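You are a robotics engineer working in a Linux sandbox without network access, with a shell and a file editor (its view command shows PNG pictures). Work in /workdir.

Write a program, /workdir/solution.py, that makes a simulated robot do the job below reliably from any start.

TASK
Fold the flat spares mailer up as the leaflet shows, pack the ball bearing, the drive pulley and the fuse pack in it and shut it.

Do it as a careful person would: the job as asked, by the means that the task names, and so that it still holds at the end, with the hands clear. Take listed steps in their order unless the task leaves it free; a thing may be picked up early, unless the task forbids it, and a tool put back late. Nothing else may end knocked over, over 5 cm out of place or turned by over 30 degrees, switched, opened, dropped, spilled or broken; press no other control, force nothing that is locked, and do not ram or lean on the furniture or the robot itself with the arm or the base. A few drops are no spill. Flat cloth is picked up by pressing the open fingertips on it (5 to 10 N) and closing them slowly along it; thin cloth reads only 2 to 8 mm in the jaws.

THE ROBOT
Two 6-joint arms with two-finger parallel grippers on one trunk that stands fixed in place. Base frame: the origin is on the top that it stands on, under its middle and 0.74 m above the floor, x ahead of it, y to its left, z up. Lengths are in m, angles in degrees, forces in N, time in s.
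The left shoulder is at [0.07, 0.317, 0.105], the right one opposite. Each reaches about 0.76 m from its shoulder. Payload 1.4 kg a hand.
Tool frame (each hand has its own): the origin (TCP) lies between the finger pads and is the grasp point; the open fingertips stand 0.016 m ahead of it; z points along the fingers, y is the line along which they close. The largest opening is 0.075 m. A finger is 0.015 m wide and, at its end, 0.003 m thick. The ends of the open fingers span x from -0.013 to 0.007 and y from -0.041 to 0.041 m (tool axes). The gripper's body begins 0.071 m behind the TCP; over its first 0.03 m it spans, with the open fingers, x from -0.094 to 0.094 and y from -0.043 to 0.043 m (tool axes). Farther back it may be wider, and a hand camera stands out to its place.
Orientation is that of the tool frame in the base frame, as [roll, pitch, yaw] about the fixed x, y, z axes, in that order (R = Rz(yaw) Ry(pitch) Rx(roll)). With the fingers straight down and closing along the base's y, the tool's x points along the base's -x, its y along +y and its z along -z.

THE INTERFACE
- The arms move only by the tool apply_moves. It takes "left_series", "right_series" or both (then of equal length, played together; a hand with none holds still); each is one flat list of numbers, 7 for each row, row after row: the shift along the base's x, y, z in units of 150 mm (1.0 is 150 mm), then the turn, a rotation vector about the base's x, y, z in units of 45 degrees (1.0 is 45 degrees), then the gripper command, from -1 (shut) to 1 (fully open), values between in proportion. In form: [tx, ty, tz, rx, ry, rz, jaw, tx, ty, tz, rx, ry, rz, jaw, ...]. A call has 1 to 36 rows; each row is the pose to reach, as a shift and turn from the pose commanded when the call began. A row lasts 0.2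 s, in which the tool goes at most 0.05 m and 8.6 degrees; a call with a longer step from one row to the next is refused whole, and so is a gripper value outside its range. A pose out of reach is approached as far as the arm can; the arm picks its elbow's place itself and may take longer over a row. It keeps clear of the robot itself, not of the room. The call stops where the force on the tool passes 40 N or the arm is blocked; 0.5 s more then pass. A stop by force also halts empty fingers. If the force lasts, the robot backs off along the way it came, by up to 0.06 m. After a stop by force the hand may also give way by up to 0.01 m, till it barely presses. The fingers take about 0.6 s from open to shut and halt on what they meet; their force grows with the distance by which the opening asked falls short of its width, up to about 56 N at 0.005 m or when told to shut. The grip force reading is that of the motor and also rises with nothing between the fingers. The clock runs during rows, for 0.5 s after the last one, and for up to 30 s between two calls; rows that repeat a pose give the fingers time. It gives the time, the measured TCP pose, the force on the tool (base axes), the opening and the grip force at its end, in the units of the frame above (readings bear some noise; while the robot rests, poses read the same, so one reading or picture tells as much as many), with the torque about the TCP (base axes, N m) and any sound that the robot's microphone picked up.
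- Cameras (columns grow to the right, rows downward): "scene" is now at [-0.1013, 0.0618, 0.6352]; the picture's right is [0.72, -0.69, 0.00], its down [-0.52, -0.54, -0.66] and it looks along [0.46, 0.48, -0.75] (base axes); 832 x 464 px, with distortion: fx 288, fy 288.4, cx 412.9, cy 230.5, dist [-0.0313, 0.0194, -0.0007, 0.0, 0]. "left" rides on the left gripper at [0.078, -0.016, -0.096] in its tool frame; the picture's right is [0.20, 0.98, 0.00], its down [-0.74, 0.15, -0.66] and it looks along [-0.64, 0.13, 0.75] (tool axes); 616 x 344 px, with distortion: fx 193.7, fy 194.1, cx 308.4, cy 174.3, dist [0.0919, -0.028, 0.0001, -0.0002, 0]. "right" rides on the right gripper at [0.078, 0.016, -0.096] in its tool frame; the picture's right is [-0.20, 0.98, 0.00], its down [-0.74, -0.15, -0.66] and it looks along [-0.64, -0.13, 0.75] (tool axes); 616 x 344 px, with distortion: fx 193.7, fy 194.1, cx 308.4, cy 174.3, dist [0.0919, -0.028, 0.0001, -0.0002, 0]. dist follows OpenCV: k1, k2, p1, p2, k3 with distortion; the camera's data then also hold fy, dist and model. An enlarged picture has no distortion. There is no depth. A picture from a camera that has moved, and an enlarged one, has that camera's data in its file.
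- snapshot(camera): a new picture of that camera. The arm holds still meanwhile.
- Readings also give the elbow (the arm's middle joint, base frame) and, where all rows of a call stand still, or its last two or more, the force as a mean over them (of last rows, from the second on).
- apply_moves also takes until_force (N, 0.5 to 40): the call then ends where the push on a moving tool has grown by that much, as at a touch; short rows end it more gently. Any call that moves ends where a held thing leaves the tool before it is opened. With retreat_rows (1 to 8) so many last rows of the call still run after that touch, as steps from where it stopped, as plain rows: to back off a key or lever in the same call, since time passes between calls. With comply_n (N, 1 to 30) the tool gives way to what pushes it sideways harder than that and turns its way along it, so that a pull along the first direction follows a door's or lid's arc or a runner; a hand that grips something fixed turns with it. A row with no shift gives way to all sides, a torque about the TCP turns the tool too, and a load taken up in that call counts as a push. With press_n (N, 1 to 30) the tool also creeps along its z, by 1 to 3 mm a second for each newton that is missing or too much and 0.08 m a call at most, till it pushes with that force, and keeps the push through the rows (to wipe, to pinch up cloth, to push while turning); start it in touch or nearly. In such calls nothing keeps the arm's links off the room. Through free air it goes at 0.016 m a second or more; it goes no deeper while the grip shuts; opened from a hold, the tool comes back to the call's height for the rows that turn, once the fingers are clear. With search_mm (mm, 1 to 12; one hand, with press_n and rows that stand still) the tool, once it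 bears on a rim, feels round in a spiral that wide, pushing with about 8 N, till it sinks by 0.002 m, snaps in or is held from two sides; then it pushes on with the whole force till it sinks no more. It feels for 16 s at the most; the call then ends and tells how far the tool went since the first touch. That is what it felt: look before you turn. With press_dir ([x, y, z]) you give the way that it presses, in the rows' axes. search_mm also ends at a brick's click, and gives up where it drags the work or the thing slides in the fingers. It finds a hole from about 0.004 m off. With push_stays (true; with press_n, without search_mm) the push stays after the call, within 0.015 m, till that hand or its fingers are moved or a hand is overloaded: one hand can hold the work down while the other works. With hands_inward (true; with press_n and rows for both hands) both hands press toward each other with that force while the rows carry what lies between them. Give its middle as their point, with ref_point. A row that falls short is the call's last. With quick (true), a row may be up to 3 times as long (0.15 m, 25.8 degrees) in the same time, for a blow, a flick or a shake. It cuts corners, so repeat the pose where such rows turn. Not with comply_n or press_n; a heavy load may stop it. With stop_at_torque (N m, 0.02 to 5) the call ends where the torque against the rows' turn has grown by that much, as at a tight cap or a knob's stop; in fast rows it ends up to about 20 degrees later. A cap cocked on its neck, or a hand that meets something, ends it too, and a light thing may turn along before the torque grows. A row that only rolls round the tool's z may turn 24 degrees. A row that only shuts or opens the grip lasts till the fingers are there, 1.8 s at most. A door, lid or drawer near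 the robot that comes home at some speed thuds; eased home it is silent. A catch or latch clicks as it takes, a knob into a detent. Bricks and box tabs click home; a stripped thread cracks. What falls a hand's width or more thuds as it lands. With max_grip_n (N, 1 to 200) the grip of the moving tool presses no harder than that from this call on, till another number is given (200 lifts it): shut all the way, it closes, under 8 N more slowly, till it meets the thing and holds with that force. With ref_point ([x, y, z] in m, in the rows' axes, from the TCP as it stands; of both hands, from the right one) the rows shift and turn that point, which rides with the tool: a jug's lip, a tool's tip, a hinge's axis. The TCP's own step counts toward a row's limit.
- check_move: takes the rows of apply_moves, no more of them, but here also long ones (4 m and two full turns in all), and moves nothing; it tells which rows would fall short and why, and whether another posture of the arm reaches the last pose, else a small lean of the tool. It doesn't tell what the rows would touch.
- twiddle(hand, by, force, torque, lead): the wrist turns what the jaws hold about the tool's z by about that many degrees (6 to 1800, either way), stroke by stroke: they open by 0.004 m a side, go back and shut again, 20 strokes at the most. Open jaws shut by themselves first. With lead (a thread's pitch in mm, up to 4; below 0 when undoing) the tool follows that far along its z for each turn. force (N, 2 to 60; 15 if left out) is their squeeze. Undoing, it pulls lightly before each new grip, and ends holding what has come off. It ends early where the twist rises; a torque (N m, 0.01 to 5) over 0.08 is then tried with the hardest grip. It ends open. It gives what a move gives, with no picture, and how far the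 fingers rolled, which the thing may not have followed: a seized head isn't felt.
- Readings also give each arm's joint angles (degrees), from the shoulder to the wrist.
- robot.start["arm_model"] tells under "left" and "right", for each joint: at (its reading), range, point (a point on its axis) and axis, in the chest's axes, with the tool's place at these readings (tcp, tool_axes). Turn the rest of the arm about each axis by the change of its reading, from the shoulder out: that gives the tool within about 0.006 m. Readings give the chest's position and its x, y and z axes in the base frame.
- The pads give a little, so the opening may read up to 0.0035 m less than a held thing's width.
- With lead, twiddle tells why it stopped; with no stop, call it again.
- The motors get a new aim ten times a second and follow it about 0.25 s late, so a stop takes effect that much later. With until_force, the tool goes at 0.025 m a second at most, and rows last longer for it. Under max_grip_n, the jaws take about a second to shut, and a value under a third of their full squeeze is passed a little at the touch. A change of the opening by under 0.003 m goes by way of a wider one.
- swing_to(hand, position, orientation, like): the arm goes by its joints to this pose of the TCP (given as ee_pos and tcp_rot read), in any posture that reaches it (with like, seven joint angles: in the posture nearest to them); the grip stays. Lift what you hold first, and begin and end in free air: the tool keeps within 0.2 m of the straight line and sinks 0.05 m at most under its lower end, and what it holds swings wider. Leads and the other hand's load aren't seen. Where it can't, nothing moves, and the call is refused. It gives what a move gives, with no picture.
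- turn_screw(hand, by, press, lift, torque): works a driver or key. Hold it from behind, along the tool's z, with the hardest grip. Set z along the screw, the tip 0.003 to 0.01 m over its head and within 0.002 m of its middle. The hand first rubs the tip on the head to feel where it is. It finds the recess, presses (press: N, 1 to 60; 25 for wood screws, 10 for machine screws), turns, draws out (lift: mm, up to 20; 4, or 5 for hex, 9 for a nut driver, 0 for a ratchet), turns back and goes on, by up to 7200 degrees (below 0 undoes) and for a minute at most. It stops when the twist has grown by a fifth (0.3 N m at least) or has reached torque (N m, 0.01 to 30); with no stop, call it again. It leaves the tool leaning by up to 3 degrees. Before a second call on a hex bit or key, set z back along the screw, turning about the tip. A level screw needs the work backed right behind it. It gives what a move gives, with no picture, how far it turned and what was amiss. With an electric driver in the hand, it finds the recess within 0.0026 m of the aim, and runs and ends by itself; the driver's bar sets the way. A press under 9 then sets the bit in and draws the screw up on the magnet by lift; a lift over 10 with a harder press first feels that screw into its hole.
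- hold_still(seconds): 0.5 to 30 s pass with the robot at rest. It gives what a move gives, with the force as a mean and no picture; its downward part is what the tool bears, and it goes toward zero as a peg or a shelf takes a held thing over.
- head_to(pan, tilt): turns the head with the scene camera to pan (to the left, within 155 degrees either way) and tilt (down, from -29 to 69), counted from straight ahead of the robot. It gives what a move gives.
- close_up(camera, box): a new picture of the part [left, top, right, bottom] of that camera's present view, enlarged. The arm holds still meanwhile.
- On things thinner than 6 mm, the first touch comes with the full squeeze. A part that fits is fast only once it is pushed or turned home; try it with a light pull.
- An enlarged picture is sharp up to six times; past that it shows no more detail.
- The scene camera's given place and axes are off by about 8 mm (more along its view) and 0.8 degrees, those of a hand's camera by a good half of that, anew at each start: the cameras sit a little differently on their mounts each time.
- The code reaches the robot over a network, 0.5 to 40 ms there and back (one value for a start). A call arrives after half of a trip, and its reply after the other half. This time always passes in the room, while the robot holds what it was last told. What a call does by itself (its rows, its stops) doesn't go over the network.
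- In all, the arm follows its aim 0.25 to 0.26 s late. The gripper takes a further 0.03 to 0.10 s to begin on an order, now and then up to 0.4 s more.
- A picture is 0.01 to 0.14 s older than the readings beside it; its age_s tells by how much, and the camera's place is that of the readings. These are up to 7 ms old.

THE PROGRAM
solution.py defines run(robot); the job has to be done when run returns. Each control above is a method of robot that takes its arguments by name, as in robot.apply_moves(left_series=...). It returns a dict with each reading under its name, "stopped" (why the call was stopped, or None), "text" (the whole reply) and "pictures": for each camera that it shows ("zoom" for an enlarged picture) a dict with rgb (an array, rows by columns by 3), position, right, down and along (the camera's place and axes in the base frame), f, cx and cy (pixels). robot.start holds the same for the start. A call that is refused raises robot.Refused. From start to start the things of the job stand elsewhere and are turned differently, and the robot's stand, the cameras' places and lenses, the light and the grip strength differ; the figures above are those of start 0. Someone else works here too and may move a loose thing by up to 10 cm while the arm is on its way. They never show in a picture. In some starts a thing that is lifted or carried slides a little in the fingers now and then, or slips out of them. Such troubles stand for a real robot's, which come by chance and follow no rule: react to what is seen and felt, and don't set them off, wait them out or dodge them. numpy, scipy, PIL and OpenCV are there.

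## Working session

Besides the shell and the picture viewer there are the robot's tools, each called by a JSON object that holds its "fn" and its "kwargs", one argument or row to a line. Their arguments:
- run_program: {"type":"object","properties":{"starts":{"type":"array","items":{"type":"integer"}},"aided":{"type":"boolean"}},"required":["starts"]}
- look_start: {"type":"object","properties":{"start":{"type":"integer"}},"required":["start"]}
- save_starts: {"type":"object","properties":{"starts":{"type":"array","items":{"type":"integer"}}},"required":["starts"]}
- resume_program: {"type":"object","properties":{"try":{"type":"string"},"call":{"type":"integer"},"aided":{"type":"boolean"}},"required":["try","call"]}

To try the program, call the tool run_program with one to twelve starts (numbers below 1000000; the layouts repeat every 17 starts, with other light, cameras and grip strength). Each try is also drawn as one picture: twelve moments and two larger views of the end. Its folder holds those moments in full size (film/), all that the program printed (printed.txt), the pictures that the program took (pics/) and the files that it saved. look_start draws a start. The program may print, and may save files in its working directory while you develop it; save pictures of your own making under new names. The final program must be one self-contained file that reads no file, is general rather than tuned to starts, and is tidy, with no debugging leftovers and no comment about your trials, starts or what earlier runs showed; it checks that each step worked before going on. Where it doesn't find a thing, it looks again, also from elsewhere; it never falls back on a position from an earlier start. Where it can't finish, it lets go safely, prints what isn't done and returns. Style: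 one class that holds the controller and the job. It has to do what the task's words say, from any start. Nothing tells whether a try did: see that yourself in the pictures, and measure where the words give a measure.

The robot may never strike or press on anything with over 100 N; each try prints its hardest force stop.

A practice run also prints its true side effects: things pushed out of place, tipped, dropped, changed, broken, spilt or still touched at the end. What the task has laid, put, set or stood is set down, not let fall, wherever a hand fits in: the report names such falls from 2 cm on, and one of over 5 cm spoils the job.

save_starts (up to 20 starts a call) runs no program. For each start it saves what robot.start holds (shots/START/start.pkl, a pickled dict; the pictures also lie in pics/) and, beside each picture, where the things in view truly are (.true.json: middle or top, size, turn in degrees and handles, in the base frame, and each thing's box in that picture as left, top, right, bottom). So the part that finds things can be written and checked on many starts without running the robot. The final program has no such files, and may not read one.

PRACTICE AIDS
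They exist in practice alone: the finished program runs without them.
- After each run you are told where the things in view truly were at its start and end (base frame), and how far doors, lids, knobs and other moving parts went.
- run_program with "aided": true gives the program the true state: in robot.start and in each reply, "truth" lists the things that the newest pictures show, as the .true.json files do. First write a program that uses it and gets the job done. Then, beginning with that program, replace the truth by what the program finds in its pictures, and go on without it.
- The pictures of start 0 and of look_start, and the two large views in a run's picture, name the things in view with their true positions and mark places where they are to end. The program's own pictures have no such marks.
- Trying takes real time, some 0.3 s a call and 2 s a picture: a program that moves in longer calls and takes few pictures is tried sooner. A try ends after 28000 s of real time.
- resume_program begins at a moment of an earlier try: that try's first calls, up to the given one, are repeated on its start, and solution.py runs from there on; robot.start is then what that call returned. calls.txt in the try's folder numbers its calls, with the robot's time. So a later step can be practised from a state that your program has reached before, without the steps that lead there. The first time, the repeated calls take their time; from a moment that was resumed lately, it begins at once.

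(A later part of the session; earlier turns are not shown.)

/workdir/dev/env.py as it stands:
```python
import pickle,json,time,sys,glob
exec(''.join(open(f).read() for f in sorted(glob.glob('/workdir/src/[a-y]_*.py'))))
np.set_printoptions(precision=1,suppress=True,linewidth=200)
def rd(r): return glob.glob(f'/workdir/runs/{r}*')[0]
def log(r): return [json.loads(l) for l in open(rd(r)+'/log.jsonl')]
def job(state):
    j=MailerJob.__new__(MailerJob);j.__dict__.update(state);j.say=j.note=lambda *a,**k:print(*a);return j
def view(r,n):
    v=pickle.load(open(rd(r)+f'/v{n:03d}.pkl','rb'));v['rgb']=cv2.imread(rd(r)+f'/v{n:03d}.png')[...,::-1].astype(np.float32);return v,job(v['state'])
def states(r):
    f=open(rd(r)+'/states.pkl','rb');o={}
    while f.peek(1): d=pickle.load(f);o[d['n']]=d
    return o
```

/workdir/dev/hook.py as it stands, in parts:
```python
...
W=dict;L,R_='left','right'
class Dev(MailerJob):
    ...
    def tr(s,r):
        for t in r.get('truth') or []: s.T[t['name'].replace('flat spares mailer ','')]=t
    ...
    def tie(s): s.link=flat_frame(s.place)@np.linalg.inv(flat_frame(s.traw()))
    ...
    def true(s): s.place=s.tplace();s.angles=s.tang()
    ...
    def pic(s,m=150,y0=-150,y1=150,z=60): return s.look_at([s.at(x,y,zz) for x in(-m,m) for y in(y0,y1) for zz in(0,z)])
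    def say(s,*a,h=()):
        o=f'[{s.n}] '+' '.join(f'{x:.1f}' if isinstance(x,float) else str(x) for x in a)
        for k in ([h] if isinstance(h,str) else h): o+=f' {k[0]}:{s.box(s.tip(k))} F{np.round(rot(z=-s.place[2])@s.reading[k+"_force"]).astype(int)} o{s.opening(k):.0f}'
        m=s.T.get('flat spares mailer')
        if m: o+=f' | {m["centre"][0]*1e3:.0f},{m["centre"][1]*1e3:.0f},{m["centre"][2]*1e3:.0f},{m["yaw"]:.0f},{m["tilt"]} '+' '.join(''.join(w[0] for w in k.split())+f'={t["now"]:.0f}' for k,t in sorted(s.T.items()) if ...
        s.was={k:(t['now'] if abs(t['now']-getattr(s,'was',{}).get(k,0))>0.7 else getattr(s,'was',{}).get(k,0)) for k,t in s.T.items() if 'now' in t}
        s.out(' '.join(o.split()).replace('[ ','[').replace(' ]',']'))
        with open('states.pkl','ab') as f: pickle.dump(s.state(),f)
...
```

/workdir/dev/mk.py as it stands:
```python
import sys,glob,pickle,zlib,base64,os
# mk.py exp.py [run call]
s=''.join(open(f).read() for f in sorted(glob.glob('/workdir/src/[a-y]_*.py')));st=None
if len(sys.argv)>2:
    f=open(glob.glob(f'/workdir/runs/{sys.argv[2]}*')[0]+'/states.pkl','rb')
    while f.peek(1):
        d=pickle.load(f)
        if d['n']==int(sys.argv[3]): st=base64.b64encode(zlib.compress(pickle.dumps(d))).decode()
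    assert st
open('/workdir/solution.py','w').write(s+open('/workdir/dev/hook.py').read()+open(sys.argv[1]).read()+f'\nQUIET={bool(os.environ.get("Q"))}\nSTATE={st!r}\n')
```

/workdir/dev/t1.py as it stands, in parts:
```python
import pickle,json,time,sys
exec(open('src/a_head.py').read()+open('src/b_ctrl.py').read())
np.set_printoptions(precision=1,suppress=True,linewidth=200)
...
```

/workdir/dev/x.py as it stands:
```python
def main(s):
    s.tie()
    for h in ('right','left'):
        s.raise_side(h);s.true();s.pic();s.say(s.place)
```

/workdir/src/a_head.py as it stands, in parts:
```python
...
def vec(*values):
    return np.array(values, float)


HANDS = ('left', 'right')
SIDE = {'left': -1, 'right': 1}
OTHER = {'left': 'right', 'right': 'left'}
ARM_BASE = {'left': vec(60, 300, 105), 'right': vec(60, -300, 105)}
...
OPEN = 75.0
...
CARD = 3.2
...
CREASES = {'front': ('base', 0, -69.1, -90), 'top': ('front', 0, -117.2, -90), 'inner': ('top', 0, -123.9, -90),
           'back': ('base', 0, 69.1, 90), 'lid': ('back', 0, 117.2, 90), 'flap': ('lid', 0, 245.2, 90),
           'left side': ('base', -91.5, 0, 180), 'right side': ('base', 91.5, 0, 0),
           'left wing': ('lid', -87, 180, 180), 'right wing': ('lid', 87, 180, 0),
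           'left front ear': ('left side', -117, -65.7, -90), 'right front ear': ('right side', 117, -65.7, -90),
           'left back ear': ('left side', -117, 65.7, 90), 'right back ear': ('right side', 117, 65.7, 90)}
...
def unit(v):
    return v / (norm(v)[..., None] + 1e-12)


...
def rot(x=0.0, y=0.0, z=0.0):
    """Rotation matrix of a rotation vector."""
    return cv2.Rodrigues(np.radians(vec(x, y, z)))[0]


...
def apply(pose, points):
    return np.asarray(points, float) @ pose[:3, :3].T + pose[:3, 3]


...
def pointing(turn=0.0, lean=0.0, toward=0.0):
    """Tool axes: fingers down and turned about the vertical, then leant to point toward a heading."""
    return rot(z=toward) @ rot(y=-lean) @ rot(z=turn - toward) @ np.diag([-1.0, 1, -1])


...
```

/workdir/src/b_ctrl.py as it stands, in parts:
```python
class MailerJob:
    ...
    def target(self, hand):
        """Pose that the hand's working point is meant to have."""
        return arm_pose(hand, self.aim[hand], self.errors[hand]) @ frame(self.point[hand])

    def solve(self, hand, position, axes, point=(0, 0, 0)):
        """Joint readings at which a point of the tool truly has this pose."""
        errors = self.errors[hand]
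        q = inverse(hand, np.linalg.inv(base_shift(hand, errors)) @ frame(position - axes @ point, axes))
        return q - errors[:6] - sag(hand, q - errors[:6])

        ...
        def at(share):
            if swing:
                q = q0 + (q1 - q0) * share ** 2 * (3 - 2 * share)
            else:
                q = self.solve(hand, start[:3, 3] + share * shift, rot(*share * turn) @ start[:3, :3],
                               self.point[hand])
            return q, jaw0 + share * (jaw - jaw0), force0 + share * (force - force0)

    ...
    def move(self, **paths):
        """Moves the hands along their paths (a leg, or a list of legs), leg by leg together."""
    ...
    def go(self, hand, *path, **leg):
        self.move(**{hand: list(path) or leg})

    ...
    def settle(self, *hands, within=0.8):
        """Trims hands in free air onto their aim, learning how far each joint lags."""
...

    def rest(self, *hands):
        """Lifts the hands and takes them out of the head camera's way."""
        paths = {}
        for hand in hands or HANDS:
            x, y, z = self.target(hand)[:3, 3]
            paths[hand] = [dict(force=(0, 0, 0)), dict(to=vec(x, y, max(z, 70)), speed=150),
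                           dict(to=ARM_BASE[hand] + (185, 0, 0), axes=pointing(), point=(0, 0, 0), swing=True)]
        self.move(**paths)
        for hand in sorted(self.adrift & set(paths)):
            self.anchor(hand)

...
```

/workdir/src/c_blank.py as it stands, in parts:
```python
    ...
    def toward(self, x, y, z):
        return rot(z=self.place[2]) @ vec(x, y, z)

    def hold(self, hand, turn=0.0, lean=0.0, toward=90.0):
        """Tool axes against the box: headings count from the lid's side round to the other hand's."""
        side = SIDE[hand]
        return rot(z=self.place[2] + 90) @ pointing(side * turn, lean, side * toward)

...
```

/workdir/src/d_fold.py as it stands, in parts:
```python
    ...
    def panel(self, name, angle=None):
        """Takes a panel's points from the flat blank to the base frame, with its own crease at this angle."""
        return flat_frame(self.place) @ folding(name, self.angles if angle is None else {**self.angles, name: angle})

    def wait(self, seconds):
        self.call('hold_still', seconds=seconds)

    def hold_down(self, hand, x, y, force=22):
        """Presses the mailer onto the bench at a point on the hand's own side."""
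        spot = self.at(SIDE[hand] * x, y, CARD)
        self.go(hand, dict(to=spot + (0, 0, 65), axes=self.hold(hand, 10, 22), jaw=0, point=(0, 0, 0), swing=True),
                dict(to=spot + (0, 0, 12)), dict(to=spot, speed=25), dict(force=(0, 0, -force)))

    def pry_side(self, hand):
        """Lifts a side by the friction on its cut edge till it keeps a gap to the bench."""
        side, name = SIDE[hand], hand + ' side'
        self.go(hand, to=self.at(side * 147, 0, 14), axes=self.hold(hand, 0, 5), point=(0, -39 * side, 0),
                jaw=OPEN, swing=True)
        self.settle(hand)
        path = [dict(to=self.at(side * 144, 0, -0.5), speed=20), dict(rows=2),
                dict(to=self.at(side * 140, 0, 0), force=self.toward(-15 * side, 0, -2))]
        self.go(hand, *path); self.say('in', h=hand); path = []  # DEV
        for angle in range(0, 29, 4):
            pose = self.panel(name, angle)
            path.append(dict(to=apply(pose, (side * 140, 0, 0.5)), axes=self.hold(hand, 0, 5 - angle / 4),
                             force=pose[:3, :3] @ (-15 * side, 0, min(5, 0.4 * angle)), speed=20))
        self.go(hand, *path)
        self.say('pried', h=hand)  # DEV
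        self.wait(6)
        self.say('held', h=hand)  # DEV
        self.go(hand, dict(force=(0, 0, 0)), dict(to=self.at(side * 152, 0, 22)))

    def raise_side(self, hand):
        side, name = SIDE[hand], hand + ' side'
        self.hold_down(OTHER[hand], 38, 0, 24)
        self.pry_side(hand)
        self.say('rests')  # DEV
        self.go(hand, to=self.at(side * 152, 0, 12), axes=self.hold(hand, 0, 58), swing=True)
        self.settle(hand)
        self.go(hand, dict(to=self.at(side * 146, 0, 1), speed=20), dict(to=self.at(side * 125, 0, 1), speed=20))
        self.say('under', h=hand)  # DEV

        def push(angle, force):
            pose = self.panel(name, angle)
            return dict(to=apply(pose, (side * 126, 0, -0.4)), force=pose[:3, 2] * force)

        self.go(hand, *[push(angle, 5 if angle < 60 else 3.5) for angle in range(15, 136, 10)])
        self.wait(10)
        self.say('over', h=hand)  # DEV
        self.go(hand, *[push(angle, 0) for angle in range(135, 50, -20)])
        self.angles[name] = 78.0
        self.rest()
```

```bash
cd /workdir && cat > dev/tr.py <<'EOF'
exec(open('/workdir/dev/env.py').read())
# tr.py run from to : per call forces and tips
r=sys.argv[1];st=states(r);j=job(st[min(st,key=lambda n:abs(n-int(sys.argv[2])))])
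for l in log(r):
    if int(sys.argv[2])<=l['n']<=int(sys.argv[3]) and 'left_force' in l['r']:
        m=l['T'].get('flat spares mailer',{})
        print(l['n'],l['c'],l['r']['clock'],*[(h[0],np.round(rot(z=-j.place[2])@l['r'][h+'_force']).astype(int).tolist(),np.round(l['r'][h+'_joint angles']).astype(int).tolist()) for h in HANDS],m.get('centre'),m.get('yaw'))
EOF
python3 dev/tr.py 029 83 89; python3 dev/tr.py 024 89 103
```

```text
83 apply_moves 122.6 ('l', [1, 1, 26], [35, 4, 0, 129, 32, 71, 31]) ('r', [-1, 4, 2], [0, -4, 0, 110, 77, 91, 2]) [0.264, 0.04, 0.002] -87.0
84 apply_moves 125.1 ('l', [1, 1, 27], [35, 4, 0, 129, 32, 71, 31]) ('r', [5, -5, -1], [40, 18, 0, 105, 55, 85, 38]) [0.264, 0.04, 0.002] -87.0
85 apply_moves 126.0 ('l', [0, 2, 27], [35, 4, 0, 129, 32, 71, 31]) ('r', [-4, 6, 0], [40, 18, 0, 106, 55, 86, 38]) [0.264, 0.04, 0.002] -87.0
86 apply_moves 127.0 ('l', [0, 0, 27], [35, 4, 0, 129, 32, 71, 31]) ('r', [0, 0, -4], [40, 17, 0, 106, 56, 86, 37]) [0.264, 0.04, 0.002] -87.0
87 apply_moves 127.9 ('l', [0, 2, 26], [35, 4, 0, 129, 32, 71, 31]) ('r', [4, -3, 0], [40, 17, 0, 106, 55, 86, 38]) [0.264, 0.04, 0.002] -87.0
88 apply_moves 131.0 ('l', [-2, 2, 29], [35, 4, 0, 129, 32, 71, 31]) ('r', [21, -7, -1], [42, 19, 0, 106, 52, 85, 40]) [0.264, 0.041, 0.002] -87.0
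89 apply_moves 132.3 ('l', [-1, 1, 6], [34, 3, 0, 128, 34, 72, 31]) ('r', [-3, 1, 2], [42, 19, 0, 105, 52, 85, 40]) [0.263, 0.051, 0.002] -86.0
89 apply_moves 130.0 ('l', [-2, 1, 25], [27, -1, 0, 133, 34, 70, 23]) ('r', [2, 0, 2], [23, 7, 0, 127, 32, 53, 26]) [0.264, 0.04, 0.002] -87.0
90 apply_moves 132.1 ('l', [-2, 1, 26], [27, -1, 0, 133, 34, 70, 23]) ('r', [6, -4, -1], [42, 14, 0, 111, 53, 85, 40]) [0.264, 0.04, 0.002] -87.0
91 apply_moves 133.0 ('l', [-2, 1, 26], [27, -1, 0, 133, 34, 70, 23]) ('r', [5, -4, -1], [42, 14, 0, 111, 53, 86, 40]) [0.264, 0.04, 0.002] -87.0
92 apply_moves 134.1 ('l', [-3, 1, 26], [27, -1, 0, 133, 34, 70, 23]) ('r', [1, 1, 3], [42, 14, 0, 111, 53, 85, 40]) [0.264, 0.04, 0.002] -87.0
93 apply_moves 135.0 ('l', [-3, 1, 25], [27, -1, 0, 133, 34, 70, 23]) ('r', [3, -6, 0], [42, 14, 0, 111, 53, 84, 40]) [0.264, 0.04, 0.002] -87.0
94 apply_moves 138.2 ('l', [-2, 1, 26], [27, -1, 0, 134, 34, 70, 23]) ('r', [21, -5, 1], [43, 15, 0, 112, 50, 83, 42]) [0.264, 0.04, 0.002] -87.0
95 apply_moves 138.9 ('l', [-4, 1, 26], [27, -1, 0, 134, 34, 70, 23]) ('r', [20, -5, -1], [43, 15, 0, 112, 50, 83, 42]) [0.264, 0.04, 0.002] -87.0
96 apply_moves 139.9 ('l', [-3, 1, 26], [27, -1, 0, 134, 34, 70, 23]) ('r', [18, -1, -4], [43, 15, 0, 111, 51, 83, 42]) [0.263, 0.041, 0.002] -87.0
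97 apply_moves 140.8 ('l', [-4, 1, 26], [27, -1, 0, 134, 34, 70, 23]) ('r', [18, 0, -6], [43, 15, 0, 111, 51, 83, 42]) [0.263, 0.041, 0.002] -87.0
98 apply_moves 141.8 ('l', [-5, 1, 27], [27, -1, 0, 134, 34, 70, 23]) ('r', [18, -1, -6], [44, 15, 0, 110, 53, 83, 42]) [0.263, 0.041, 0.002] -87.0
99 apply_moves 142.7 ('l', [-5, 1, 26], [26, -1, 0, 134, 34, 70, 23]) ('r', [19, -2, -4], [44, 15, 0, 109, 54, 83, 42]) [0.263, 0.042, 0.002] -87.0
100 apply_moves 143.6 ('l', [-3, 2, 26], [26, -1, 0, 134, 34, 70, 23]) ('r', [18, -1, -2], [44, 15, 0, 107, 55, 83, 43]) [0.262, 0.042, 0.002] -87.0
101 apply_moves 144.6 ('l', [-4, 2, 27], [26, -1, 0, 134, 34, 70, 23]) ('r', [20, -4, 0], [44, 15, 0, 107, 56, 83, 43]) [0.262, 0.042, 0.002] -87.0
102 apply_moves 145.5 ('l', [-4, 1, 25], [26, -1, 0, 134, 34, 70, 23]) ('r', [4, -5, 0], [47, 16, 0, 103, 43, 74, 46]) [0.262, 0.042, 0.002] -87.0
103 apply_moves 147.8 ('l', [-5, 1, 27], [26, -1, 0, 134, 34, 70, 23]) ('r', [-5, 4, 1], [42, 13, 0, 109, 56, 84, 40]) [0.262, 0.042, 0.002] -87.0
```

```bash
cd /workdir && python3 - <<'EOF'
s=open('src/d_fold.py').read()
s=s.replace("""        path = [dict(to=self.at(side * 144, 0, -0.5), speed=20), dict(rows=2),
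                dict(to=self.at(side * 140, 0, 0), force=self.toward(-15 * side, 0, -2))]
        self.go(hand, *path); self.say('in', h=hand); path = []  # DEV
""","""        self.go(hand, dict(to=self.at(side * 144, 0, -0.5), speed=20), dict(rows=2))
        self.move(**{hand: dict(to=self.at(side * 141, 0, 0), force=self.toward(-14 * side, 0, -2)),
                     OTHER[hand]: dict(force=self.toward(10 * side, 0, -21))})
        self.say('in', h=HANDS)  # DEV
        path = []
""").replace("(side * 140, 0, 0.5)","(side * 141, 0, 0.5)").replace("(-15 * side, 0, min","(-14 * side, 0, min")
s=s.replace("self.go(hand, dict(force=(0, 0, 0)), dict(to=self.at(side * 152, 0, 22)))","""self.move(**{hand: [dict(force=(0, 0, 0)), dict(to=self.at(side * 152, 0, 22))],
                     OTHER[hand]: dict(force=self.toward(2 * side, 0, -21))})""").replace("38, 0, 24","38, 0, 21")
open('src/d_fold.py','w').write(s)
EOF
python3 dev/mk.py dev/x.py 020 82
```

```text
(no output)
```

{"fn": "resume_program", "kwargs": {
  "try": "020_start4",
  "call": 82,
  "aided": true
}}

```text
start 4: the program ran to its end; ended at 133 s after 8 calls; force stops 0; side effects: kit box is still touched; kit box right side is still touched; picture: runs/030_start4/film.png
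truly, at the start (base frame, m): flat spares mailer middle [0.258, 0.089, 0.002], turned -12.0 degrees; ball bearing middle [0.223, 0.487, 0.009], turned 112.0 degrees; flat spares mailer inside top [0.258, 0.09, 0.003], turned -12.0 degrees; drive pulley middle [0.384, -0.153, 0.009], turned -179.0 degrees; fuse pack middle [0.193, 0.609, 0.009], turned 1.0 degrees; flat spares mailer right lid wing middle [0.398, 0.248, 0.002], turned to 0.0 degrees (shut 90.0, open 0.0); flat spares mailer lid flap middle [0.312, 0.348, 0.002], turned to 0.0 degrees (shut 90.0, open 0.0); flat spares mailer lid middle [0.295, 0.266, 0.002], turned to -0.0 degrees (shut 90.0, open 0.0); flat spares mailer right back ear middle [0.39, 0.156, 0.002], turned to 0.0 degrees (shut 90.0, open 0.0); flat spares mailer back wall middle [0.277, 0.18, 0.002], turned to -0.0 degrees (shut 90.0, open 0.0); flat spares mailer left lid wing middle [0.193, 0.29, 0.002], turned to 0.0 degrees (shut 90.0, open 0.0); flat spares mailer right side middle [0.371, 0.065, 0.002], turned to 0.0 degrees (shut 90.0, open 0.0); flat spares mailer left back ear middle [0.164, 0.203, 0.002], turned to 0.0 degrees (shut 90.0, open 0.0); flat spares mailer right front ear middle [0.352, -0.028, 0.002], turned to -0.0 degrees (shut 90.0, open 0.0); flat spares mailer inner wall middle [0.228, -0.056, 0.002], turned to 0.0 degrees (shut 90.0, open 0.0); flat spares mailer left side middle [0.145, 0.112, 0.002], turned to 0.0 degrees (shut 90.0, open 0.0)
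truly, at the end (base frame, m): flat spares mailer middle [0.264, 0.04, 0.002], turned -87.0 degrees; flat spares mailer inside top [0.265, 0.04, 0.003], turned -87.0 degrees; drive pulley middle [0.39, -0.168, 0.009], turned -171.0 degrees; fuse pack middle [0.193, 0.609, 0.009], turned 1.0 degrees; flat spares mailer right side middle [0.27, -0.075, 0.005], turned to 9.4 degrees (shut 90.0, open 0.0); flat spares mailer left side middle [0.257, 0.156, 0.002], turned to 0.1 degrees (shut 90.0, open 0.0); flat spares mailer right back ear middle [0.363, -0.069, 0.006], turned to 0.3 degrees (shut 90.0, open 0.0); flat spares mailer right front ear middle [0.175, -0.08, 0.006], turned to 0.2 degrees (shut 90.0, open 0.0); flat spares mailer front wall middle [0.171, 0.035, 0.002], turned to 0.1 degrees (shut 90.0, open 0.0); flat spares mailer back wall middle [0.357, 0.045, 0.002], turned to 0.1 degrees (shut 90.0, open 0.0); flat spares mailer left front ear middle [0.162, 0.15, 0.002], turned to 0.2 degrees (shut 90.0, open 0.0); flat spares mailer left back ear middle [0.35, 0.161, 0.002], turned to 0.2 degrees (shut 90.0, open 0.0); flat spares mailer wall top middle [0.143, 0.033, 0.002], turned to -0.1 degrees (shut 90.0, open 0.0); flat spares mailer inner wall middle [0.116, 0.032, 0.002], turned to 0.1 degrees (shut 90.0, open 0.0); flat spares mailer right lid wing middle [0.454, -0.054, 0.002], turned to 0.2 degrees (shut 90.0, open 0.0); flat spares mailer lid middle [0.445, 0.05, 0.002], turned to -0.0 degrees (shut 90.0, open 0.0)
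truly, parts that move: flat spares mailer right lid wing turns from 90 (shut) to 0 (open) degrees: 0 at the start, 0 to 0.2 on the way, 0.2 at the end; flat spares mailer lid flap turns from 90 (shut) to 0 (open) degrees: 0 at the start, 0 to 0 on the way, 0 at the end; flat spares mailer lid turns from 90 (shut) to 0 (open) degrees: -0 at the start, -0 to -0 on the way, -0 at the end; flat spares mailer right back ear turns from 90 (shut) to 0 (open) degrees: 0 at the start, 0 to 0.3 on the way, 0.3 at the end; flat spares mailer back wall turns from 90 (shut) to 0 (open) degrees: -0 at the start, -0 to 0.1 on the way, 0.1 at the end; flat spares mailer left lid wing turns from 90 (shut) to 0 (open) degrees: 0 at the start, 0 to 0.4 on the way, 0.4 at the end; flat spares mailer right side turns from 90 (shut) to 0 (open) degrees: 0 at the start, 0 to 9.4 on the way, 9.4 at the end; flat spares mailer left back ear turns from 90 (shut) to 0 (open) degrees: 0 at the start, 0 to 0.2 on the way, 0.2 at the end
[89] in l:[-37.5 -3. 3.8] F[-9 2 27] o0 r:[142.6 2. 0.2] F[19 -6 1] o75 | 264,40,2,-87,0
  >>90 right hand out of reach, approached as far as the arm can: row 4 (row 4: the arm would meet the other arm; short by 0.005 m and 0.0 degrees)
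[90] FAILED a hand fell short of its path l:[-37.2 -3.7 1.3] F[-9 2 27] o0 r:[134. 2.9 8.1] F[21 -6 -2] o75 | 264,40,2,-87,0 rs=9
FAILED 90 a hand fell short of its path
[90] end t= 132.7 | 264,40,2,-87,0
```

```bash
cd /workdir && python3 - <<'EOF'
s=open('src/d_fold.py').read()
s=s.replace("38, 0, 21)\n        self.pry_side(hand)\n","78, 0, 21)\n        self.pry_side(hand)\n        self.hold_down(OTHER[hand], 35, 0, 22, over=14)\n")
s=s.replace("force=22):","force=22, over=65):").replace("spot + (0, 0, 65)","spot + (0, 0, over)").replace("self.toward(10 * side, 0, -21)","self.toward(9 * side, 0, -21)")
open('src/d_fold.py','w').write(s)
EOF
python3 dev/mk.py dev/x.py 020 82
```

```text
(no output)
```

{"fn": "resume_program", "kwargs": {
  "try": "020_start4",
  "call": 82,
  "aided": true
}}

```text
start 4: the program ran to its end; ended at 155 s after 17 calls; force stops 1, the hardest at 41 N; side effects: kit box is still touched; kit box right side is still touched; picture: runs/031_start4/film.png
truly, at the start (base frame, m): flat spares mailer middle [0.258, 0.089, 0.002], turned -12.0 degrees; ball bearing middle [0.223, 0.487, 0.009], turned 112.0 degrees; flat spares mailer inside top [0.258, 0.09, 0.003], turned -12.0 degrees; drive pulley middle [0.384, -0.153, 0.009], turned -179.0 degrees; fuse pack middle [0.193, 0.609, 0.009], turned 1.0 degrees; flat spares mailer right lid wing middle [0.398, 0.248, 0.002], turned to 0.0 degrees (shut 90.0, open 0.0); flat spares mailer lid flap middle [0.312, 0.348, 0.002], turned to 0.0 degrees (shut 90.0, open 0.0); flat spares mailer lid middle [0.295, 0.266, 0.002], turned to -0.0 degrees (shut 90.0, open 0.0); flat spares mailer right back ear middle [0.39, 0.156, 0.002], turned to 0.0 degrees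 (shut 90.0, open 0.0); flat spares mailer back wall middle [0.277, 0.18, 0.002], turned to -0.0 degrees (shut 90.0, open 0.0); flat spares mailer left lid wing middle [0.193, 0.29, 0.002], turned to 0.0 degrees (shut 90.0, open 0.0); flat spares mailer right side middle [0.371, 0.065, 0.002], turned to 0.0 degrees (shut 90.0, open 0.0); flat spares mailer left back ear middle [0.164, 0.203, 0.002], turned to 0.0 degrees (shut 90.0, open 0.0); flat spares mailer right front ear middle [0.352, -0.028, 0.002], turned to -0.0 degrees (shut 90.0, open 0.0); flat spares mailer inner wall middle [0.228, -0.056, 0.002], turned to 0.0 degrees (shut 90.0, open 0.0); flat spares mailer left side middle [0.145, 0.112, 0.002], turned to 0.0 degrees (shut 90.0, open 0.0)
truly, at the end (base frame, m): flat spares mailer middle [0.263, 0.039, 0.016], turned -87.0 degrees; ball bearing middle [0.223, 0.487, 0.009], turned 112.0 degrees; flat spares mailer inside top [0.265, 0.04, 0.017], turned -87.0 degrees; drive pulley middle [0.39, -0.168, 0.009], turned -171.0 degrees; fuse pack middle [0.193, 0.609, 0.009], turned 1.0 degrees; flat spares mailer right side middle [0.27, -0.072, 0.042], turned to 20.8 degrees (shut 90.0, open 0.0); flat spares mailer left side middle [0.256, 0.154, 0.002], turned to 8.9 degrees (shut 90.0, open 0.0); flat spares mailer left front ear middle [0.162, 0.148, 0.002], turned to 0.3 degrees (shut 90.0, open 0.0); flat spares mailer right back ear middle [0.362, -0.066, 0.042], turned to 0.2 degrees (shut 90.0, open 0.0); flat spares mailer right front ear middle [0.175, -0.077, 0.042], turned to 0.2 degrees (shut 90.0, open 0.0); flat spares mailer left back ear middle [0.349, 0.159, 0.002], turned to 0.6 degrees (shut 90.0, open 0.0); flat spares mailer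 front wall middle [0.17, 0.034, 0.016], turned to 1.6 degrees (shut 90.0, open 0.0); flat spares mailer back wall middle [0.356, 0.045, 0.017], turned to 2.2 degrees (shut 90.0, open 0.0); flat spares mailer wall top middle [0.143, 0.032, 0.017], turned to -0.1 degrees (shut 90.0, open 0.0); flat spares mailer inner wall middle [0.116, 0.031, 0.018], turned to 0.1 degrees (shut 90.0, open 0.0); flat spares mailer right lid wing middle [0.453, -0.052, 0.037], turned to 0.2 degrees (shut 90.0, open 0.0)
truly, parts that move: flat spares mailer right lid wing turns from 90 (shut) to 0 (open) degrees: 0 at the start, 0 to 0.2 on the way, 0.2 at the end; flat spares mailer lid flap turns from 90 (shut) to 0 (open) degrees: 0 at the start, 0 to 0 on the way, 0 at the end; flat spares mailer lid turns from 90 (shut) to 0 (open) degrees: -0 at the start, -0 to -0 on the way, -0 at the end; flat spares mailer right back ear turns from 90 (shut) to 0 (open) degrees: 0 at the start, 0 to 0.3 on the way, 0.2 at the end; flat spares mailer back wall turns from 90 (shut) to 0 (open) degrees: -0 at the start, -0 to 2.2 on the way, 2.2 at the end; flat spares mailer left lid wing turns from 90 (shut) to 0 (open) degrees: 0 at the start, 0 to 1.7 on the way, 1.7 at the end; flat spares mailer right side turns from 90 (shut) to 0 (open) degrees: 0 at the start, 0 to 28.9 on the way, 20.8 at the end; flat spares mailer left back ear turns from 90 (shut) to 0 (open) degrees: 0 at the start, 0 to 0.6 on the way, 0.6 at the end
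[89] in l:[-77.3 -3. 3.4] F[-8 2 27] o0 r:[142.6 -0.7 0.1] F[21 -7 1] o75 | 264,40,2,-87,0
[90] pried r:[137.9 -1.3 22.7] F[22 -6 0] o75 | 264,40,2,-87,0 rs=27
[91] held r:[137.2 -1.2 23.7] F[22 -5 2] o75 | 264,40,2,-87,0 rs=29
[93] rests | 264,40,2,-87,0 rs=12
[98] under r:[125.7 -0.5 2.1] F[2 2 0] o75 | 264,40,2,-87,0 rs=14
  >>99 stopped in row 11 (left hand): the force on the tool passed its limit at 41 N (the readings are from after the stop); the commanded pose is now the measured one
[99] FAILED stopped in row 11 (left hand): the force on the tool passed its limit at 41 N (the readings are from after the stop); the commanded pose is now the me l:[-76.1 -4.4 4.5] F[-2 0 4] o0 r:[96.6 -0.6 27.7] F[-2 -1 0] o75 | 263,39,16,-87,9 bw=2 fw=2 llw=2 ls=9 rs=21
FAILED 99 stopped in row 11 (left hand): the force on the tool passed its limit at 41 N (the readings are from
[99] end t= 155.1 | 263,39,16,-87,9
```

```bash
cd /workdir && python3 - <<'EOF'
s=open('src/d_fold.py').read()
s=s.replace("""        self.go(hand, dict(to=spot + (0, 0, over), axes=self.hold(hand, 10, 22), jaw=0, point=(0, 0, 0), swing=True),
""","""        self.go(hand, *self.lift(hand, over),
                dict(to=spot + (0, 0, over), axes=self.hold(hand, 10, 22), jaw=0, point=(0, 0, 0), swing=True),
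""")
s+='''
    def grip_pose(self, name, angle, spot, along, thumb):
        """Leg to a grip on a panel: the tips at `spot`, the fingers along one way, their straight edges another."""
        pose = self.panel(name, angle)
        along = unit(vec(*along))
        across = unit(np.cross(along, thumb))
        return dict(to=apply(pose, spot), axes=pose[:3, :3] @ np.array([np.cross(across, along), across, along]).T)

    def fold_ear(self, hand, end, most=150, seconds=10):
        side, name = SIDE[hand], f'{hand} {"front" if end < 0 else "back"} ear'

        def grip(angle, depth=20):
            return self.grip_pose(name, angle, (side * (138.1 - depth), end * 94, CARD / 2), (-side, 0, 0), (0, -end, 0))

        first = max(12, self.angles[name])
        self.go(hand, **grip(first, -20), jaw=50, point=(0, 0, 0), swing=True)
        self.go(hand, grip(first), dict(jaw=0, rows=5))
        self.say('pinched', h=hand)  # DEV
        self.go(hand, *[grip(angle) for angle in np.linspace(first, most, 13)[1:]])
        self.wait(seconds)
        self.say('over', h=hand)  # DEV
        self.angles[name] = 0.57 * most
        self.go(hand, *[grip(angle) for angle in np.linspace(most, self.angles[name], 7)[1:]],
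                dict(jaw=20, rows=3), grip(self.angles[name], -25))
'''
open('src/d_fold.py','w').write(s)
s=open('src/b_ctrl.py').read()
s=s.replace('''    def rest(self, *hands):''','''    def lift(self, hand, height):
        """Legs that end a hand's push and raise it to this height at least."""
        x, y, z = self.target(hand)[:3, 3]
        return [dict(force=(0, 0, 0)), dict(to=vec(x, y, max(z, height)), speed=120)]

    def rest(self, *hands):''')
s=s.replace('''        paths = {}
        for hand in hands or HANDS:
            x, y, z = self.target(hand)[:3, 3]
            paths[hand] = [dict(force=(0, 0, 0)), dict(to=vec(x, y, max(z, 70)), speed=150),
                           dict(to=ARM_BASE[hand] + (185, 0, 0), axes=pointing(), point=(0, 0, 0), swing=True)]
''','''        paths = {hand: [*self.lift(hand, 70),
                        dict(to=ARM_BASE[hand] + (185, 0, 0), axes=pointing(), point=(0, 0, 0), swing=True)]
                 for hand in hands or HANDS}
''')
open('src/b_ctrl.py','w').write(s)
EOF
cat > dev/t.py <<'EOF'
exec(open('/workdir/dev/env.py').read())
j=job(states('020')[82]);j.angles=dict.fromkeys(CREASES,0.);j.angles['left side']=j.angles['right side']=80
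print(j.place)
for h in HANDS:
  side=SIDE[h];print(h,j.errors[h][:6])
  for end in(-1,1):
    name=f'{h} {"front" if end<0 else "back"} ear'
    for a in (0,12,80,150):
        g=j.grip_pose(name,a,(side*118,end*94,1.6),(-side,0,0),(0,-end,0));print(name,a,g['to'],j.solve(h,g['to'],g['axes']))
EOF
python3 dev/t.py
```

```text
[246.1  38.7 -86.7]
left [-0.1 -0.4 -0.8  5.3  1.   0.6]
left front ear 0 [146.6 129.2  27.7] [-72.2 -30.  144.3  52.2  -4.4 103.4]
left front ear 12 [147.6 123.4  28.7] [-72.9 -26.1 141.8  50.8  -4.3  90.7]
left front ear 80 [171.6 103.1  32.5] [-62.1  -8.7 128.1  47.8  -5.9  33.4]
left front ear 150 [200.2 118.3  30.2] [-42.6  -4.5 126.1  47.8  -8.4 -17.1]
left back ear 0 [334.3 140.1  27.7] [-21.   17.3 103.7  51.5 -10.2 -25.4]
left back ear 12 [334.  134.3  28.7] [-23.4  18.1 102.1  52.  -10.  -15.8]
left back ear 80 [312.6 111.4  32.5] [-36.6  13.2 105.9  51.   -9.   38.9]
left back ear 150 [282.4 123.1  30.2] [-41.6  -3.5 125.2  47.8  -8.5 103.9]
right [-0.   0.3 -0.4 -0.3  0.5 -1.3]
right front ear 0 [157.8 -62.7  27.7] [  69.   -11.2  133.4   49.5    5.  -112.6]
right front ear 12 [158.1 -56.9  28.7] [ 70.1  -8.2 130.3  49.4   4.9 -99.5]
right front ear 80 [179.6 -33.9  32.5] [ 64.2   7.8 112.2  52.    5.7 -37.3]
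right front ear 150 [209.7 -45.7  30.2] [ 49.6  12.3 108.7  52.9   7.5  18.1]
right back ear 0 [345.5 -51.7  27.7] [32.  33.1 81.3 62.2  9.  30.3]
right back ear 12 [344.6 -46.   28.7] [33.9 34.3 78.8 63.2  8.9 20.2]
right back ear 80 [320.6 -25.7  32.5] [ 44.7  30.   83.   61.6   8.  -36.8]
right back ear 150 [292.  -40.9  30.2] [  48.9   13.3  107.5   53.2    7.6 -102.7]
```

```bash
cd /workdir && cat > dev/x.py <<'EOF'
def main(s):
    s.tie()
    for h in ('right','left'):
        s.raise_side(h);s.pic();s.true();s.say(s.place)
    for h in ('right','left'):
        s.hold_down(OTHER[h],60,-10,10)
        for e in (1,-1): s.fold_ear(h,e);s.say('done')
        s.rest();s.pic();s.true();s.say(s.place)
EOF
python3 dev/mk.py dev/x.py 020 82
```

```text
(no output)
```

{"fn": "resume_program", "kwargs": {
  "try": "020_start4",
  "call": 82,
  "aided": true
}}

```text
start 4: the program ran to its end; ended at 361 s after 68 calls; force stops 0; side effects: none; picture: runs/032_start4/film.png
truly, at the start (base frame, m): flat spares mailer middle [0.258, 0.089, 0.002], turned -12.0 degrees; ball bearing middle [0.223, 0.487, 0.009], turned 112.0 degrees; flat spares mailer inside top [0.258, 0.09, 0.003], turned -12.0 degrees; drive pulley middle [0.384, -0.153, 0.009], turned -179.0 degrees; fuse pack middle [0.193, 0.609, 0.009], turned 1.0 degrees; flat spares mailer right lid wing middle [0.398, 0.248, 0.002], turned to 0.0 degrees (shut 90.0, open 0.0); flat spares mailer lid flap middle [0.312, 0.348, 0.002], turned to 0.0 degrees (shut 90.0, open 0.0); flat spares mailer lid middle [0.295, 0.266, 0.002], turned to -0.0 degrees (shut 90.0, open 0.0); flat spares mailer right back ear middle [0.39, 0.156, 0.002], turned to 0.0 degrees (shut 90.0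, open 0.0); flat spares mailer back wall middle [0.277, 0.18, 0.002], turned to -0.0 degrees (shut 90.0, open 0.0); flat spares mailer left lid wing middle [0.193, 0.29, 0.002], turned to 0.0 degrees (shut 90.0, open 0.0); flat spares mailer right side middle [0.371, 0.065, 0.002], turned to 0.0 degrees (shut 90.0, open 0.0); flat spares mailer left back ear middle [0.164, 0.203, 0.002], turned to 0.0 degrees (shut 90.0, open 0.0); flat spares mailer right front ear middle [0.352, -0.028, 0.002], turned to -0.0 degrees (shut 90.0, open 0.0); flat spares mailer inner wall middle [0.228, -0.056, 0.002], turned to 0.0 degrees (shut 90.0, open 0.0); flat spares mailer left side middle [0.145, 0.112, 0.002], turned to 0.0 degrees (shut 90.0, open 0.0)
truly, at the end (base frame, m): flat spares mailer middle [0.263, 0.04, 0.002], turned -87.0 degrees; ball bearing middle [0.223, 0.487, 0.009], turned 112.0 degrees; flat spares mailer inside top [0.264, 0.041, 0.003], turned -87.0 degrees; drive pulley middle [0.39, -0.168, 0.009], turned -171.0 degrees; flat spares mailer left side middle [0.257, 0.137, 0.025], turned to 76.5 degrees (shut 90.0, open 0.0); flat spares mailer left back ear middle [0.325, 0.115, 0.031], turned to 88.4 degrees (shut 90.0, open 0.0); flat spares mailer left front ear middle [0.193, 0.105, 0.032], turned to 89.3 degrees (shut 90.0, open 0.0); flat spares mailer left lid wing middle [0.441, 0.156, 0.002], turned to 0.3 degrees (shut 90.0, open 0.0); flat spares mailer right side middle [0.268, -0.06, 0.024], turned to 67.4 degrees (shut 90.0, open 0.0); flat spares mailer right front ear middle [0.201, -0.037, 0.035], turned to 89.9 degrees (shut 90.0, open 0.0); flat spares mailer right back ear middle [0.335, -0.031, 0.034], turned to 85.8 degrees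 (shut 90.0, open 0.0); flat spares mailer back wall middle [0.356, 0.046, 0.002], turned to 0.1 degrees (shut 90.0, open 0.0); flat spares mailer front wall middle [0.17, 0.035, 0.002], turned to 0.0 degrees (shut 90.0, open 0.0); flat spares mailer wall top middle [0.142, 0.034, 0.002], turned to -0.1 degrees (shut 90.0, open 0.0); flat spares mailer lid middle [0.444, 0.051, 0.002], turned to -0.1 degrees (shut 90.0, open 0.0); flat spares mailer right lid wing middle [0.453, -0.054, 0.002], turned to 0.1 degrees (shut 90.0, open 0.0)
truly, parts that move: flat spares mailer right lid wing turns from 90 (shut) to 0 (open) degrees: 0 at the start, 0 to 0.2 on the way, 0.1 at the end; flat spares mailer lid flap turns from 90 (shut) to 0 (open) degrees: 0 at the start, 0 to 0 on the way, 0 at the end; flat spares mailer lid turns from 90 (shut) to 0 (open) degrees: -0 at the start, -0.1 to -0 on the way, -0.1 at the end; flat spares mailer right back ear turns from 90 (shut) to 0 (open) degrees: 0 at the start, -3.1 to 149.6 on the way, 85.8 at the end; flat spares mailer back wall turns from 90 (shut) to 0 (open) degrees: -0 at the start, -0 to 0.1 on the way, 0.1 at the end; flat spares mailer left lid wing turns from 90 (shut) to 0 (open) degrees: 0 at the start, 0 to 0.4 on the way, 0.3 at the end; flat spares mailer right side turns from 90 (shut) to 0 (open) degrees: 0 at the start, 0 to 136 on the way, 67.4 at the end; flat spares mailer left back ear turns from 90 (shut) to 0 (open) degrees: 0 at the start, 0 to 150.2 on the way, 88.4 at the end
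[89] in l:[-77.2 -3.4 3.6] F[-7 3 28] o0 r:[142.6 -1.6 0.2] F[19 -6 1] o75 | 264,40,2,-87,0
[90] pried r:[137. -2.1 24.5] F[22 -6 1] o75 | 264,40,2,-87,0 rs=30
[91] held r:[136.3 -2. 26.1] F[20 -5 3] o75 | 264,40,2,-87,0 rs=32
[93] rests | 264,40,2,-87,0 rs=14
[98] under r:[124.3 0.3 1.9] F[2 4 0] o75 | 264,40,2,-87,0
[100] over r:[70.5 -0.4 24.1] F[6 0 6] o75 | 264,40,2,-87,0 rbe=-3 rfe=-3 rs=136
[103] [245.7 39. -86.7] | 264,40,2,-87,0 rbe=-1 rfe=-1 rs=80
[110] in l:[-141.7 0.4 -0.4] F[-21 -5 0] o75 r:[75.1 -1.1 4.6] F[12 -2 24] o0 | 263,40,2,-87,0 rs=64
[111] pried l:[-136.2 0.2 25.5] F[-21 -4 1] o75 | 264,40,1,-87,0 ls=31
[112] held l:[-135.3 0.1 27.8] F[-20 -3 2] o75 | 264,40,1,-87,0 ls=34
[114] rests | 263,40,2,-87,0 ls=15
[119] under l:[-125.3 -1.3 2.] F[-3 5 -2] o75 | 263,40,2,-87,0
[121] over l:[-69.7 -0.8 27.2] F[-3 1 5] o75 | 263,40,1,-87,0 ls=131
[124] [245.5 39.1 -86.7] | 263,40,2,-87,0 ls=77
[127] pinched r:[95.4 95.2 28.2] F[2 -1 3] o2 | 263,40,2,-87,0 ls=76 rbe=12 rs=66
[129] over r:[88.3 40.7 30.3] F[-4 3 -2] o2 | 264,40,2,-86,0 rbe=150 rs=65
[130] done | 264,40,2,-86,0 rbe=86 rs=66
[132] pinched r:[98.4 -93.8 26.7] F[3 1 4] o2 | 264,40,2,-86,0 rfe=13
[134] over r:[90.9 -39.7 31.2] F[-1 1 4] o2 | 264,39,2,-86,0 rfe=151 rs=65
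[135] done | 263,39,2,-87,0 rfe=90 rs=67
[137] [245.2 37.8 -86.6] | 263,39,2,-87,0
[140] pinched l:[-92.1 90.4 29.2] F[-2 0 3] o2 | 263,39,2,-87,0 lbe=12 ls=75
[142] over l:[-85. 44.1 30.7] F[4 2 0] o2 | 263,39,2,-87,0 lbe=150
[143] done | 263,40,2,-87,0 lbe=88
[145] pinched l:[-93.3 -93.6 28.3] F[-2 -1 3] o2 | 263,40,2,-87,0 lfe=12 ls=76
[147] over l:[-84.2 -38.6 31.5] F[1 3 2] o2 | 263,40,2,-87,0 lfe=150
[148] done | 263,40,2,-87,0 lfe=89
[150] [245.2 39.1 -86.8] | 263,40,2,-87,0
[150] end t= 361.3 | 263,40,2,-87,0
```

View /workdir/runs/032_start4/v150.png

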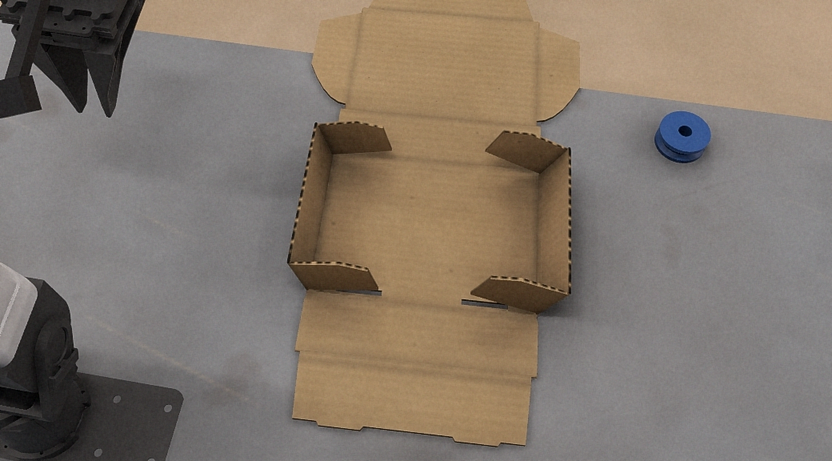

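```bash
cd /workdir && python3 - <<'EOF'
s=open('src/c_blank.py').read()
s=s.replace('''toward=90.0):
        """Tool axes against the box: headings count from the lid's side round to the other hand's."""
        side = SIDE[hand]
        return rot(z=self.place[2] + 90) @ pointing(side * turn, lean, side * toward)''','''toward=90.0, tilt=0.0):
        """Tool axes against the box: headings count from the lid's side round to the other hand's.

        `tilt` then swings the fingers toward the lid.
        """
        side = SIDE[hand]
        return rot(z=self.place[2]) @ rot(x=tilt) @ rot(z=90) @ pointing(side * turn, lean, side * toward)''')
open('src/c_blank.py','w').write(s)
s=open('src/d_fold.py').read()
s=s.replace("""        side, name = SIDE[hand], hand + ' side'
        self.go(hand, to=self.at(side * 147""","""        side, name = SIDE[hand], hand + ' side'
        self.hold_down(OTHER[hand], 78, 0, 21)
        self.go(hand, to=self.at(side * 147""")
s=s.replace("""        self.hold_down(OTHER[hand], 78, 0, 21)
        self.pry_side(hand)
        self.hold_down(OTHER[hand], 35, 0, 22, over=14)
""","""        self.hold_down(OTHER[hand], 35, 0, 22)
""")
s+='''
    def pry_front(self, hand):
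        side = SIDE[hand]
        x = side * 22
        self.go(hand, to=self.at(x, -176, 60), axes=self.hold(hand, 90, 0, tilt=4), point=(0, 39 * side, 0),
                jaw=OPEN, swing=True)
        self.go(hand, to=self.at(x, -176, 14))
        self.settle(hand)
        self.go(hand, dict(to=self.at(x, -173, -0.5), speed=20), dict(rows=2),
                dict(to=self.at(x, -169.7, 0), force=self.toward(0, 9, -2)))
        self.say('in', h=HANDS)  # DEV
        path = []
        for angle in range(0, 31, 3):
            pose = self.panel('front', angle)
            path.append(dict(to=apply(pose, (x, -169.7, 0.5)), axes=self.hold(hand, 90, angle / 3, tilt=4 - angle / 3),
                             force=pose[:3, :3] @ (0, 9, min(3.3, 0.25 * angle)), speed=25))
        self.go(hand, *path)
        self.say('pried', h=hand)  # DEV
        self.wait(5)
        self.say('held', h=hand)  # DEV
        self.go(hand, dict(force=(0, 0, 0)), dict(to=self.at(x, -174, 50)))
        self.angles['front'] = 12.0

    def raise_front(self, hand):
        side = SIDE[hand]

        def push(angle, gap, force):
            pose = self.panel('front', angle)
            return dict(to=apply(pose, (side * 48, -171.2, 0)) + self.toward(0, -gap, -10),
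                        axes=self.hold(hand, 90, 15, tilt=8), force=pose[:3, :3] @ force)

        first = self.angles['front']
        self.go(hand, {**push(first + 12, 14, (0, 0, 0)), 'swing': True}, push(first, 7, (0, 0, 0)))
        self.say('behind', h=hand)  # DEV
        self.go(hand, push(first, 1, (0, 5, 0)),
                *[push(angle, 1, (0, max(0, 6 - angle / 10), 3)) for angle in np.linspace(first, 92, 11)])
        self.wait(6)
        self.say('up', h=hand)  # DEV
        self.go(hand, *[push(angle, 1, (0, 0, 0)) for angle in (90, 75, 60, 45)], *self.lift(hand, 100))
        self.angles['front'] = 52.0
'''
open('src/d_fold.py','w').write(s)
EOF
cat > dev/x.py <<'EOF'
def main(s):
    h='right'
    s.go(h,W(to=s.at(125,0,70),axes=s.hold(h,0,30),jaw=0,swing=True),W(to=s.at(125,0,35)));s.hold_down(L,35,0,15)
    s.go(h,to=s.at(92,0,35));s.wait(10);s.say('push');s.go(h,to=s.at(125,0,35));s.say();s.rest();s.true()
    s.hold_down(h,35,10,21)
    s.pry_front(L);s.say();s.true();s.raise_front(L);s.say();s.rest();s.pic();s.true();s.say()
EOF
python3 dev/mk.py dev/x.py 032 150
```

```text
(no output)
```

{"fn": "resume_program", "kwargs": {
  "try": "032_start4",
  "call": 150,
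  "aided": true
}}

```text
start 4: the program ran to its end; ended at 437 s after 22 calls; force stops 0; side effects: none; picture: runs/033_start4/film.png
truly, at the start (base frame, m): flat spares mailer middle [0.258, 0.089, 0.002], turned -12.0 degrees; ball bearing middle [0.223, 0.487, 0.009], turned 112.0 degrees; flat spares mailer inside top [0.258, 0.09, 0.003], turned -12.0 degrees; drive pulley middle [0.384, -0.153, 0.009], turned -179.0 degrees; fuse pack middle [0.193, 0.609, 0.009], turned 1.0 degrees; flat spares mailer right lid wing middle [0.398, 0.248, 0.002], turned to 0.0 degrees (shut 90.0, open 0.0); flat spares mailer lid flap middle [0.312, 0.348, 0.002], turned to 0.0 degrees (shut 90.0, open 0.0); flat spares mailer lid middle [0.295, 0.266, 0.002], turned to -0.0 degrees (shut 90.0, open 0.0); flat spares mailer right back ear middle [0.39, 0.156, 0.002], turned to 0.0 degrees (shut 90.0, open 0.0); flat spares mailer back wall middle [0.277, 0.18, 0.002], turned to -0.0 degrees (shut 90.0, open 0.0); flat spares mailer left lid wing middle [0.193, 0.29, 0.002], turned to 0.0 degrees (shut 90.0, open 0.0); flat spares mailer right side middle [0.371, 0.065, 0.002], turned to 0.0 degrees (shut 90.0, open 0.0); flat spares mailer left back ear middle [0.164, 0.203, 0.002], turned to 0.0 degrees (shut 90.0, open 0.0); flat spares mailer right front ear middle [0.352, -0.028, 0.002], turned to -0.0 degrees (shut 90.0, open 0.0); flat spares mailer inner wall middle [0.228, -0.056, 0.002], turned to 0.0 degrees (shut 90.0, open 0.0); flat spares mailer left side middle [0.145, 0.112, 0.002], turned to 0.0 degrees (shut 90.0, open 0.0)
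truly, at the end (base frame, m): flat spares mailer middle [0.263, 0.04, 0.002], turned -87.0 degrees; ball bearing middle [0.223, 0.487, 0.009], turned 112.0 degrees; flat spares mailer inside top [0.265, 0.04, 0.003], turned -87.0 degrees; drive pulley middle [0.39, -0.168, 0.009], turned -171.0 degrees; flat spares mailer left side middle [0.258, 0.137, 0.025], turned to 76.7 degrees (shut 90.0, open 0.0); flat spares mailer left back ear middle [0.326, 0.114, 0.031], turned to 88.3 degrees (shut 90.0, open 0.0); flat spares mailer left front ear middle [0.194, 0.105, 0.032], turned to 89.3 degrees (shut 90.0, open 0.0); flat spares mailer left lid wing middle [0.442, 0.155, 0.002], turned to 0.3 degrees (shut 90.0, open 0.0); flat spares mailer right side middle [0.268, -0.055, 0.025], turned to 80.2 degrees (shut 90.0, open 0.0); flat spares mailer right front ear middle [0.201, -0.03, 0.03], turned to 89.8 degrees (shut 90.0, open 0.0); flat spares mailer right back ear middle [0.338, -0.026, 0.03], turned to 77.6 degrees (shut 90.0, open 0.0); flat spares mailer back wall middle [0.356, 0.045, 0.002], turned to 0.1 degrees (shut 90.0, open 0.0); flat spares mailer front wall middle [0.17, 0.035, 0.002], turned to 0.2 degrees (shut 90.0, open 0.0); flat spares mailer wall top middle [0.143, 0.034, 0.002], turned to -0.1 degrees (shut 90.0, open 0.0); flat spares mailer right lid wing middle [0.453, -0.055, 0.002], turned to 0.1 degrees (shut 90.0, open 0.0); flat spares mailer inner wall middle [0.116, 0.032, 0.002], turned to 0.1 degrees (shut 90.0, open 0.0)
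truly, parts that move: flat spares mailer right lid wing turns from 90 (shut) to 0 (open) degrees: 0 at the start, 0 to 0.2 on the way, 0.1 at the end; flat spares mailer lid flap turns from 90 (shut) to 0 (open) degrees: 0 at the start, 0 to 0 on the way, 0 at the end; flat spares mailer lid turns from 90 (shut) to 0 (open) degrees: -0 at the start, -0.2 to -0 on the way, -0.2 at the end; flat spares mailer right back ear turns from 90 (shut) to 0 (open) degrees: 0 at the start, -3.1 to 149.6 on the way, 77.6 at the end; flat spares mailer back wall turns from 90 (shut) to 0 (open) degrees: -0 at the start, -0 to 0.2 on the way, 0.1 at the end; flat spares mailer left lid wing turns from 90 (shut) to 0 (open) degrees: 0 at the start, 0 to 0.4 on the way, 0.3 at the end; flat spares mailer right side turns from 90 (shut) to 0 (open) degrees: 0 at the start, 0 to 136 on the way, 80.2 at the end; flat spares mailer left back ear turns from 90 (shut) to 0 (open) degrees: 0 at the start, 0 to 150.2 on the way, 88.3 at the end
[154] push | 263,40,2,-87,0 rs=92
[155] | 263,40,2,-87,0 rs=81
[163] in l:[6.4 -154.8 23.8] F[-13 -18 20] o74 r:[30.6 9.8 5.1] F[10 2 22] o0 | 263,40,1,-87,0 rbe=85
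[164] pried l:[-18.3 -114.7 45.2] F[1 -2 -4] o75 | 263,40,1,-87,0 rbe=78
[165] held l:[-17.6 -114.6 46.3] F[1 0 -3] o75 | 263,40,1,-87,0
[166] | 263,40,1,-87,0 rs=80
[167] behind l:[-64.4 -184.4 -0.4] F[-1 0 27] o75 | 263,40,1,-87,0
[169] up l:[-47.2 -56.1 90.6] F[-4 -3 -3] o75 | 263,40,1,-87,0
[170] | 263,40,1,-87,0
[172] | 263,40,2,-87,0
[172] end t= 437.1 | 263,40,2,-87,0
```

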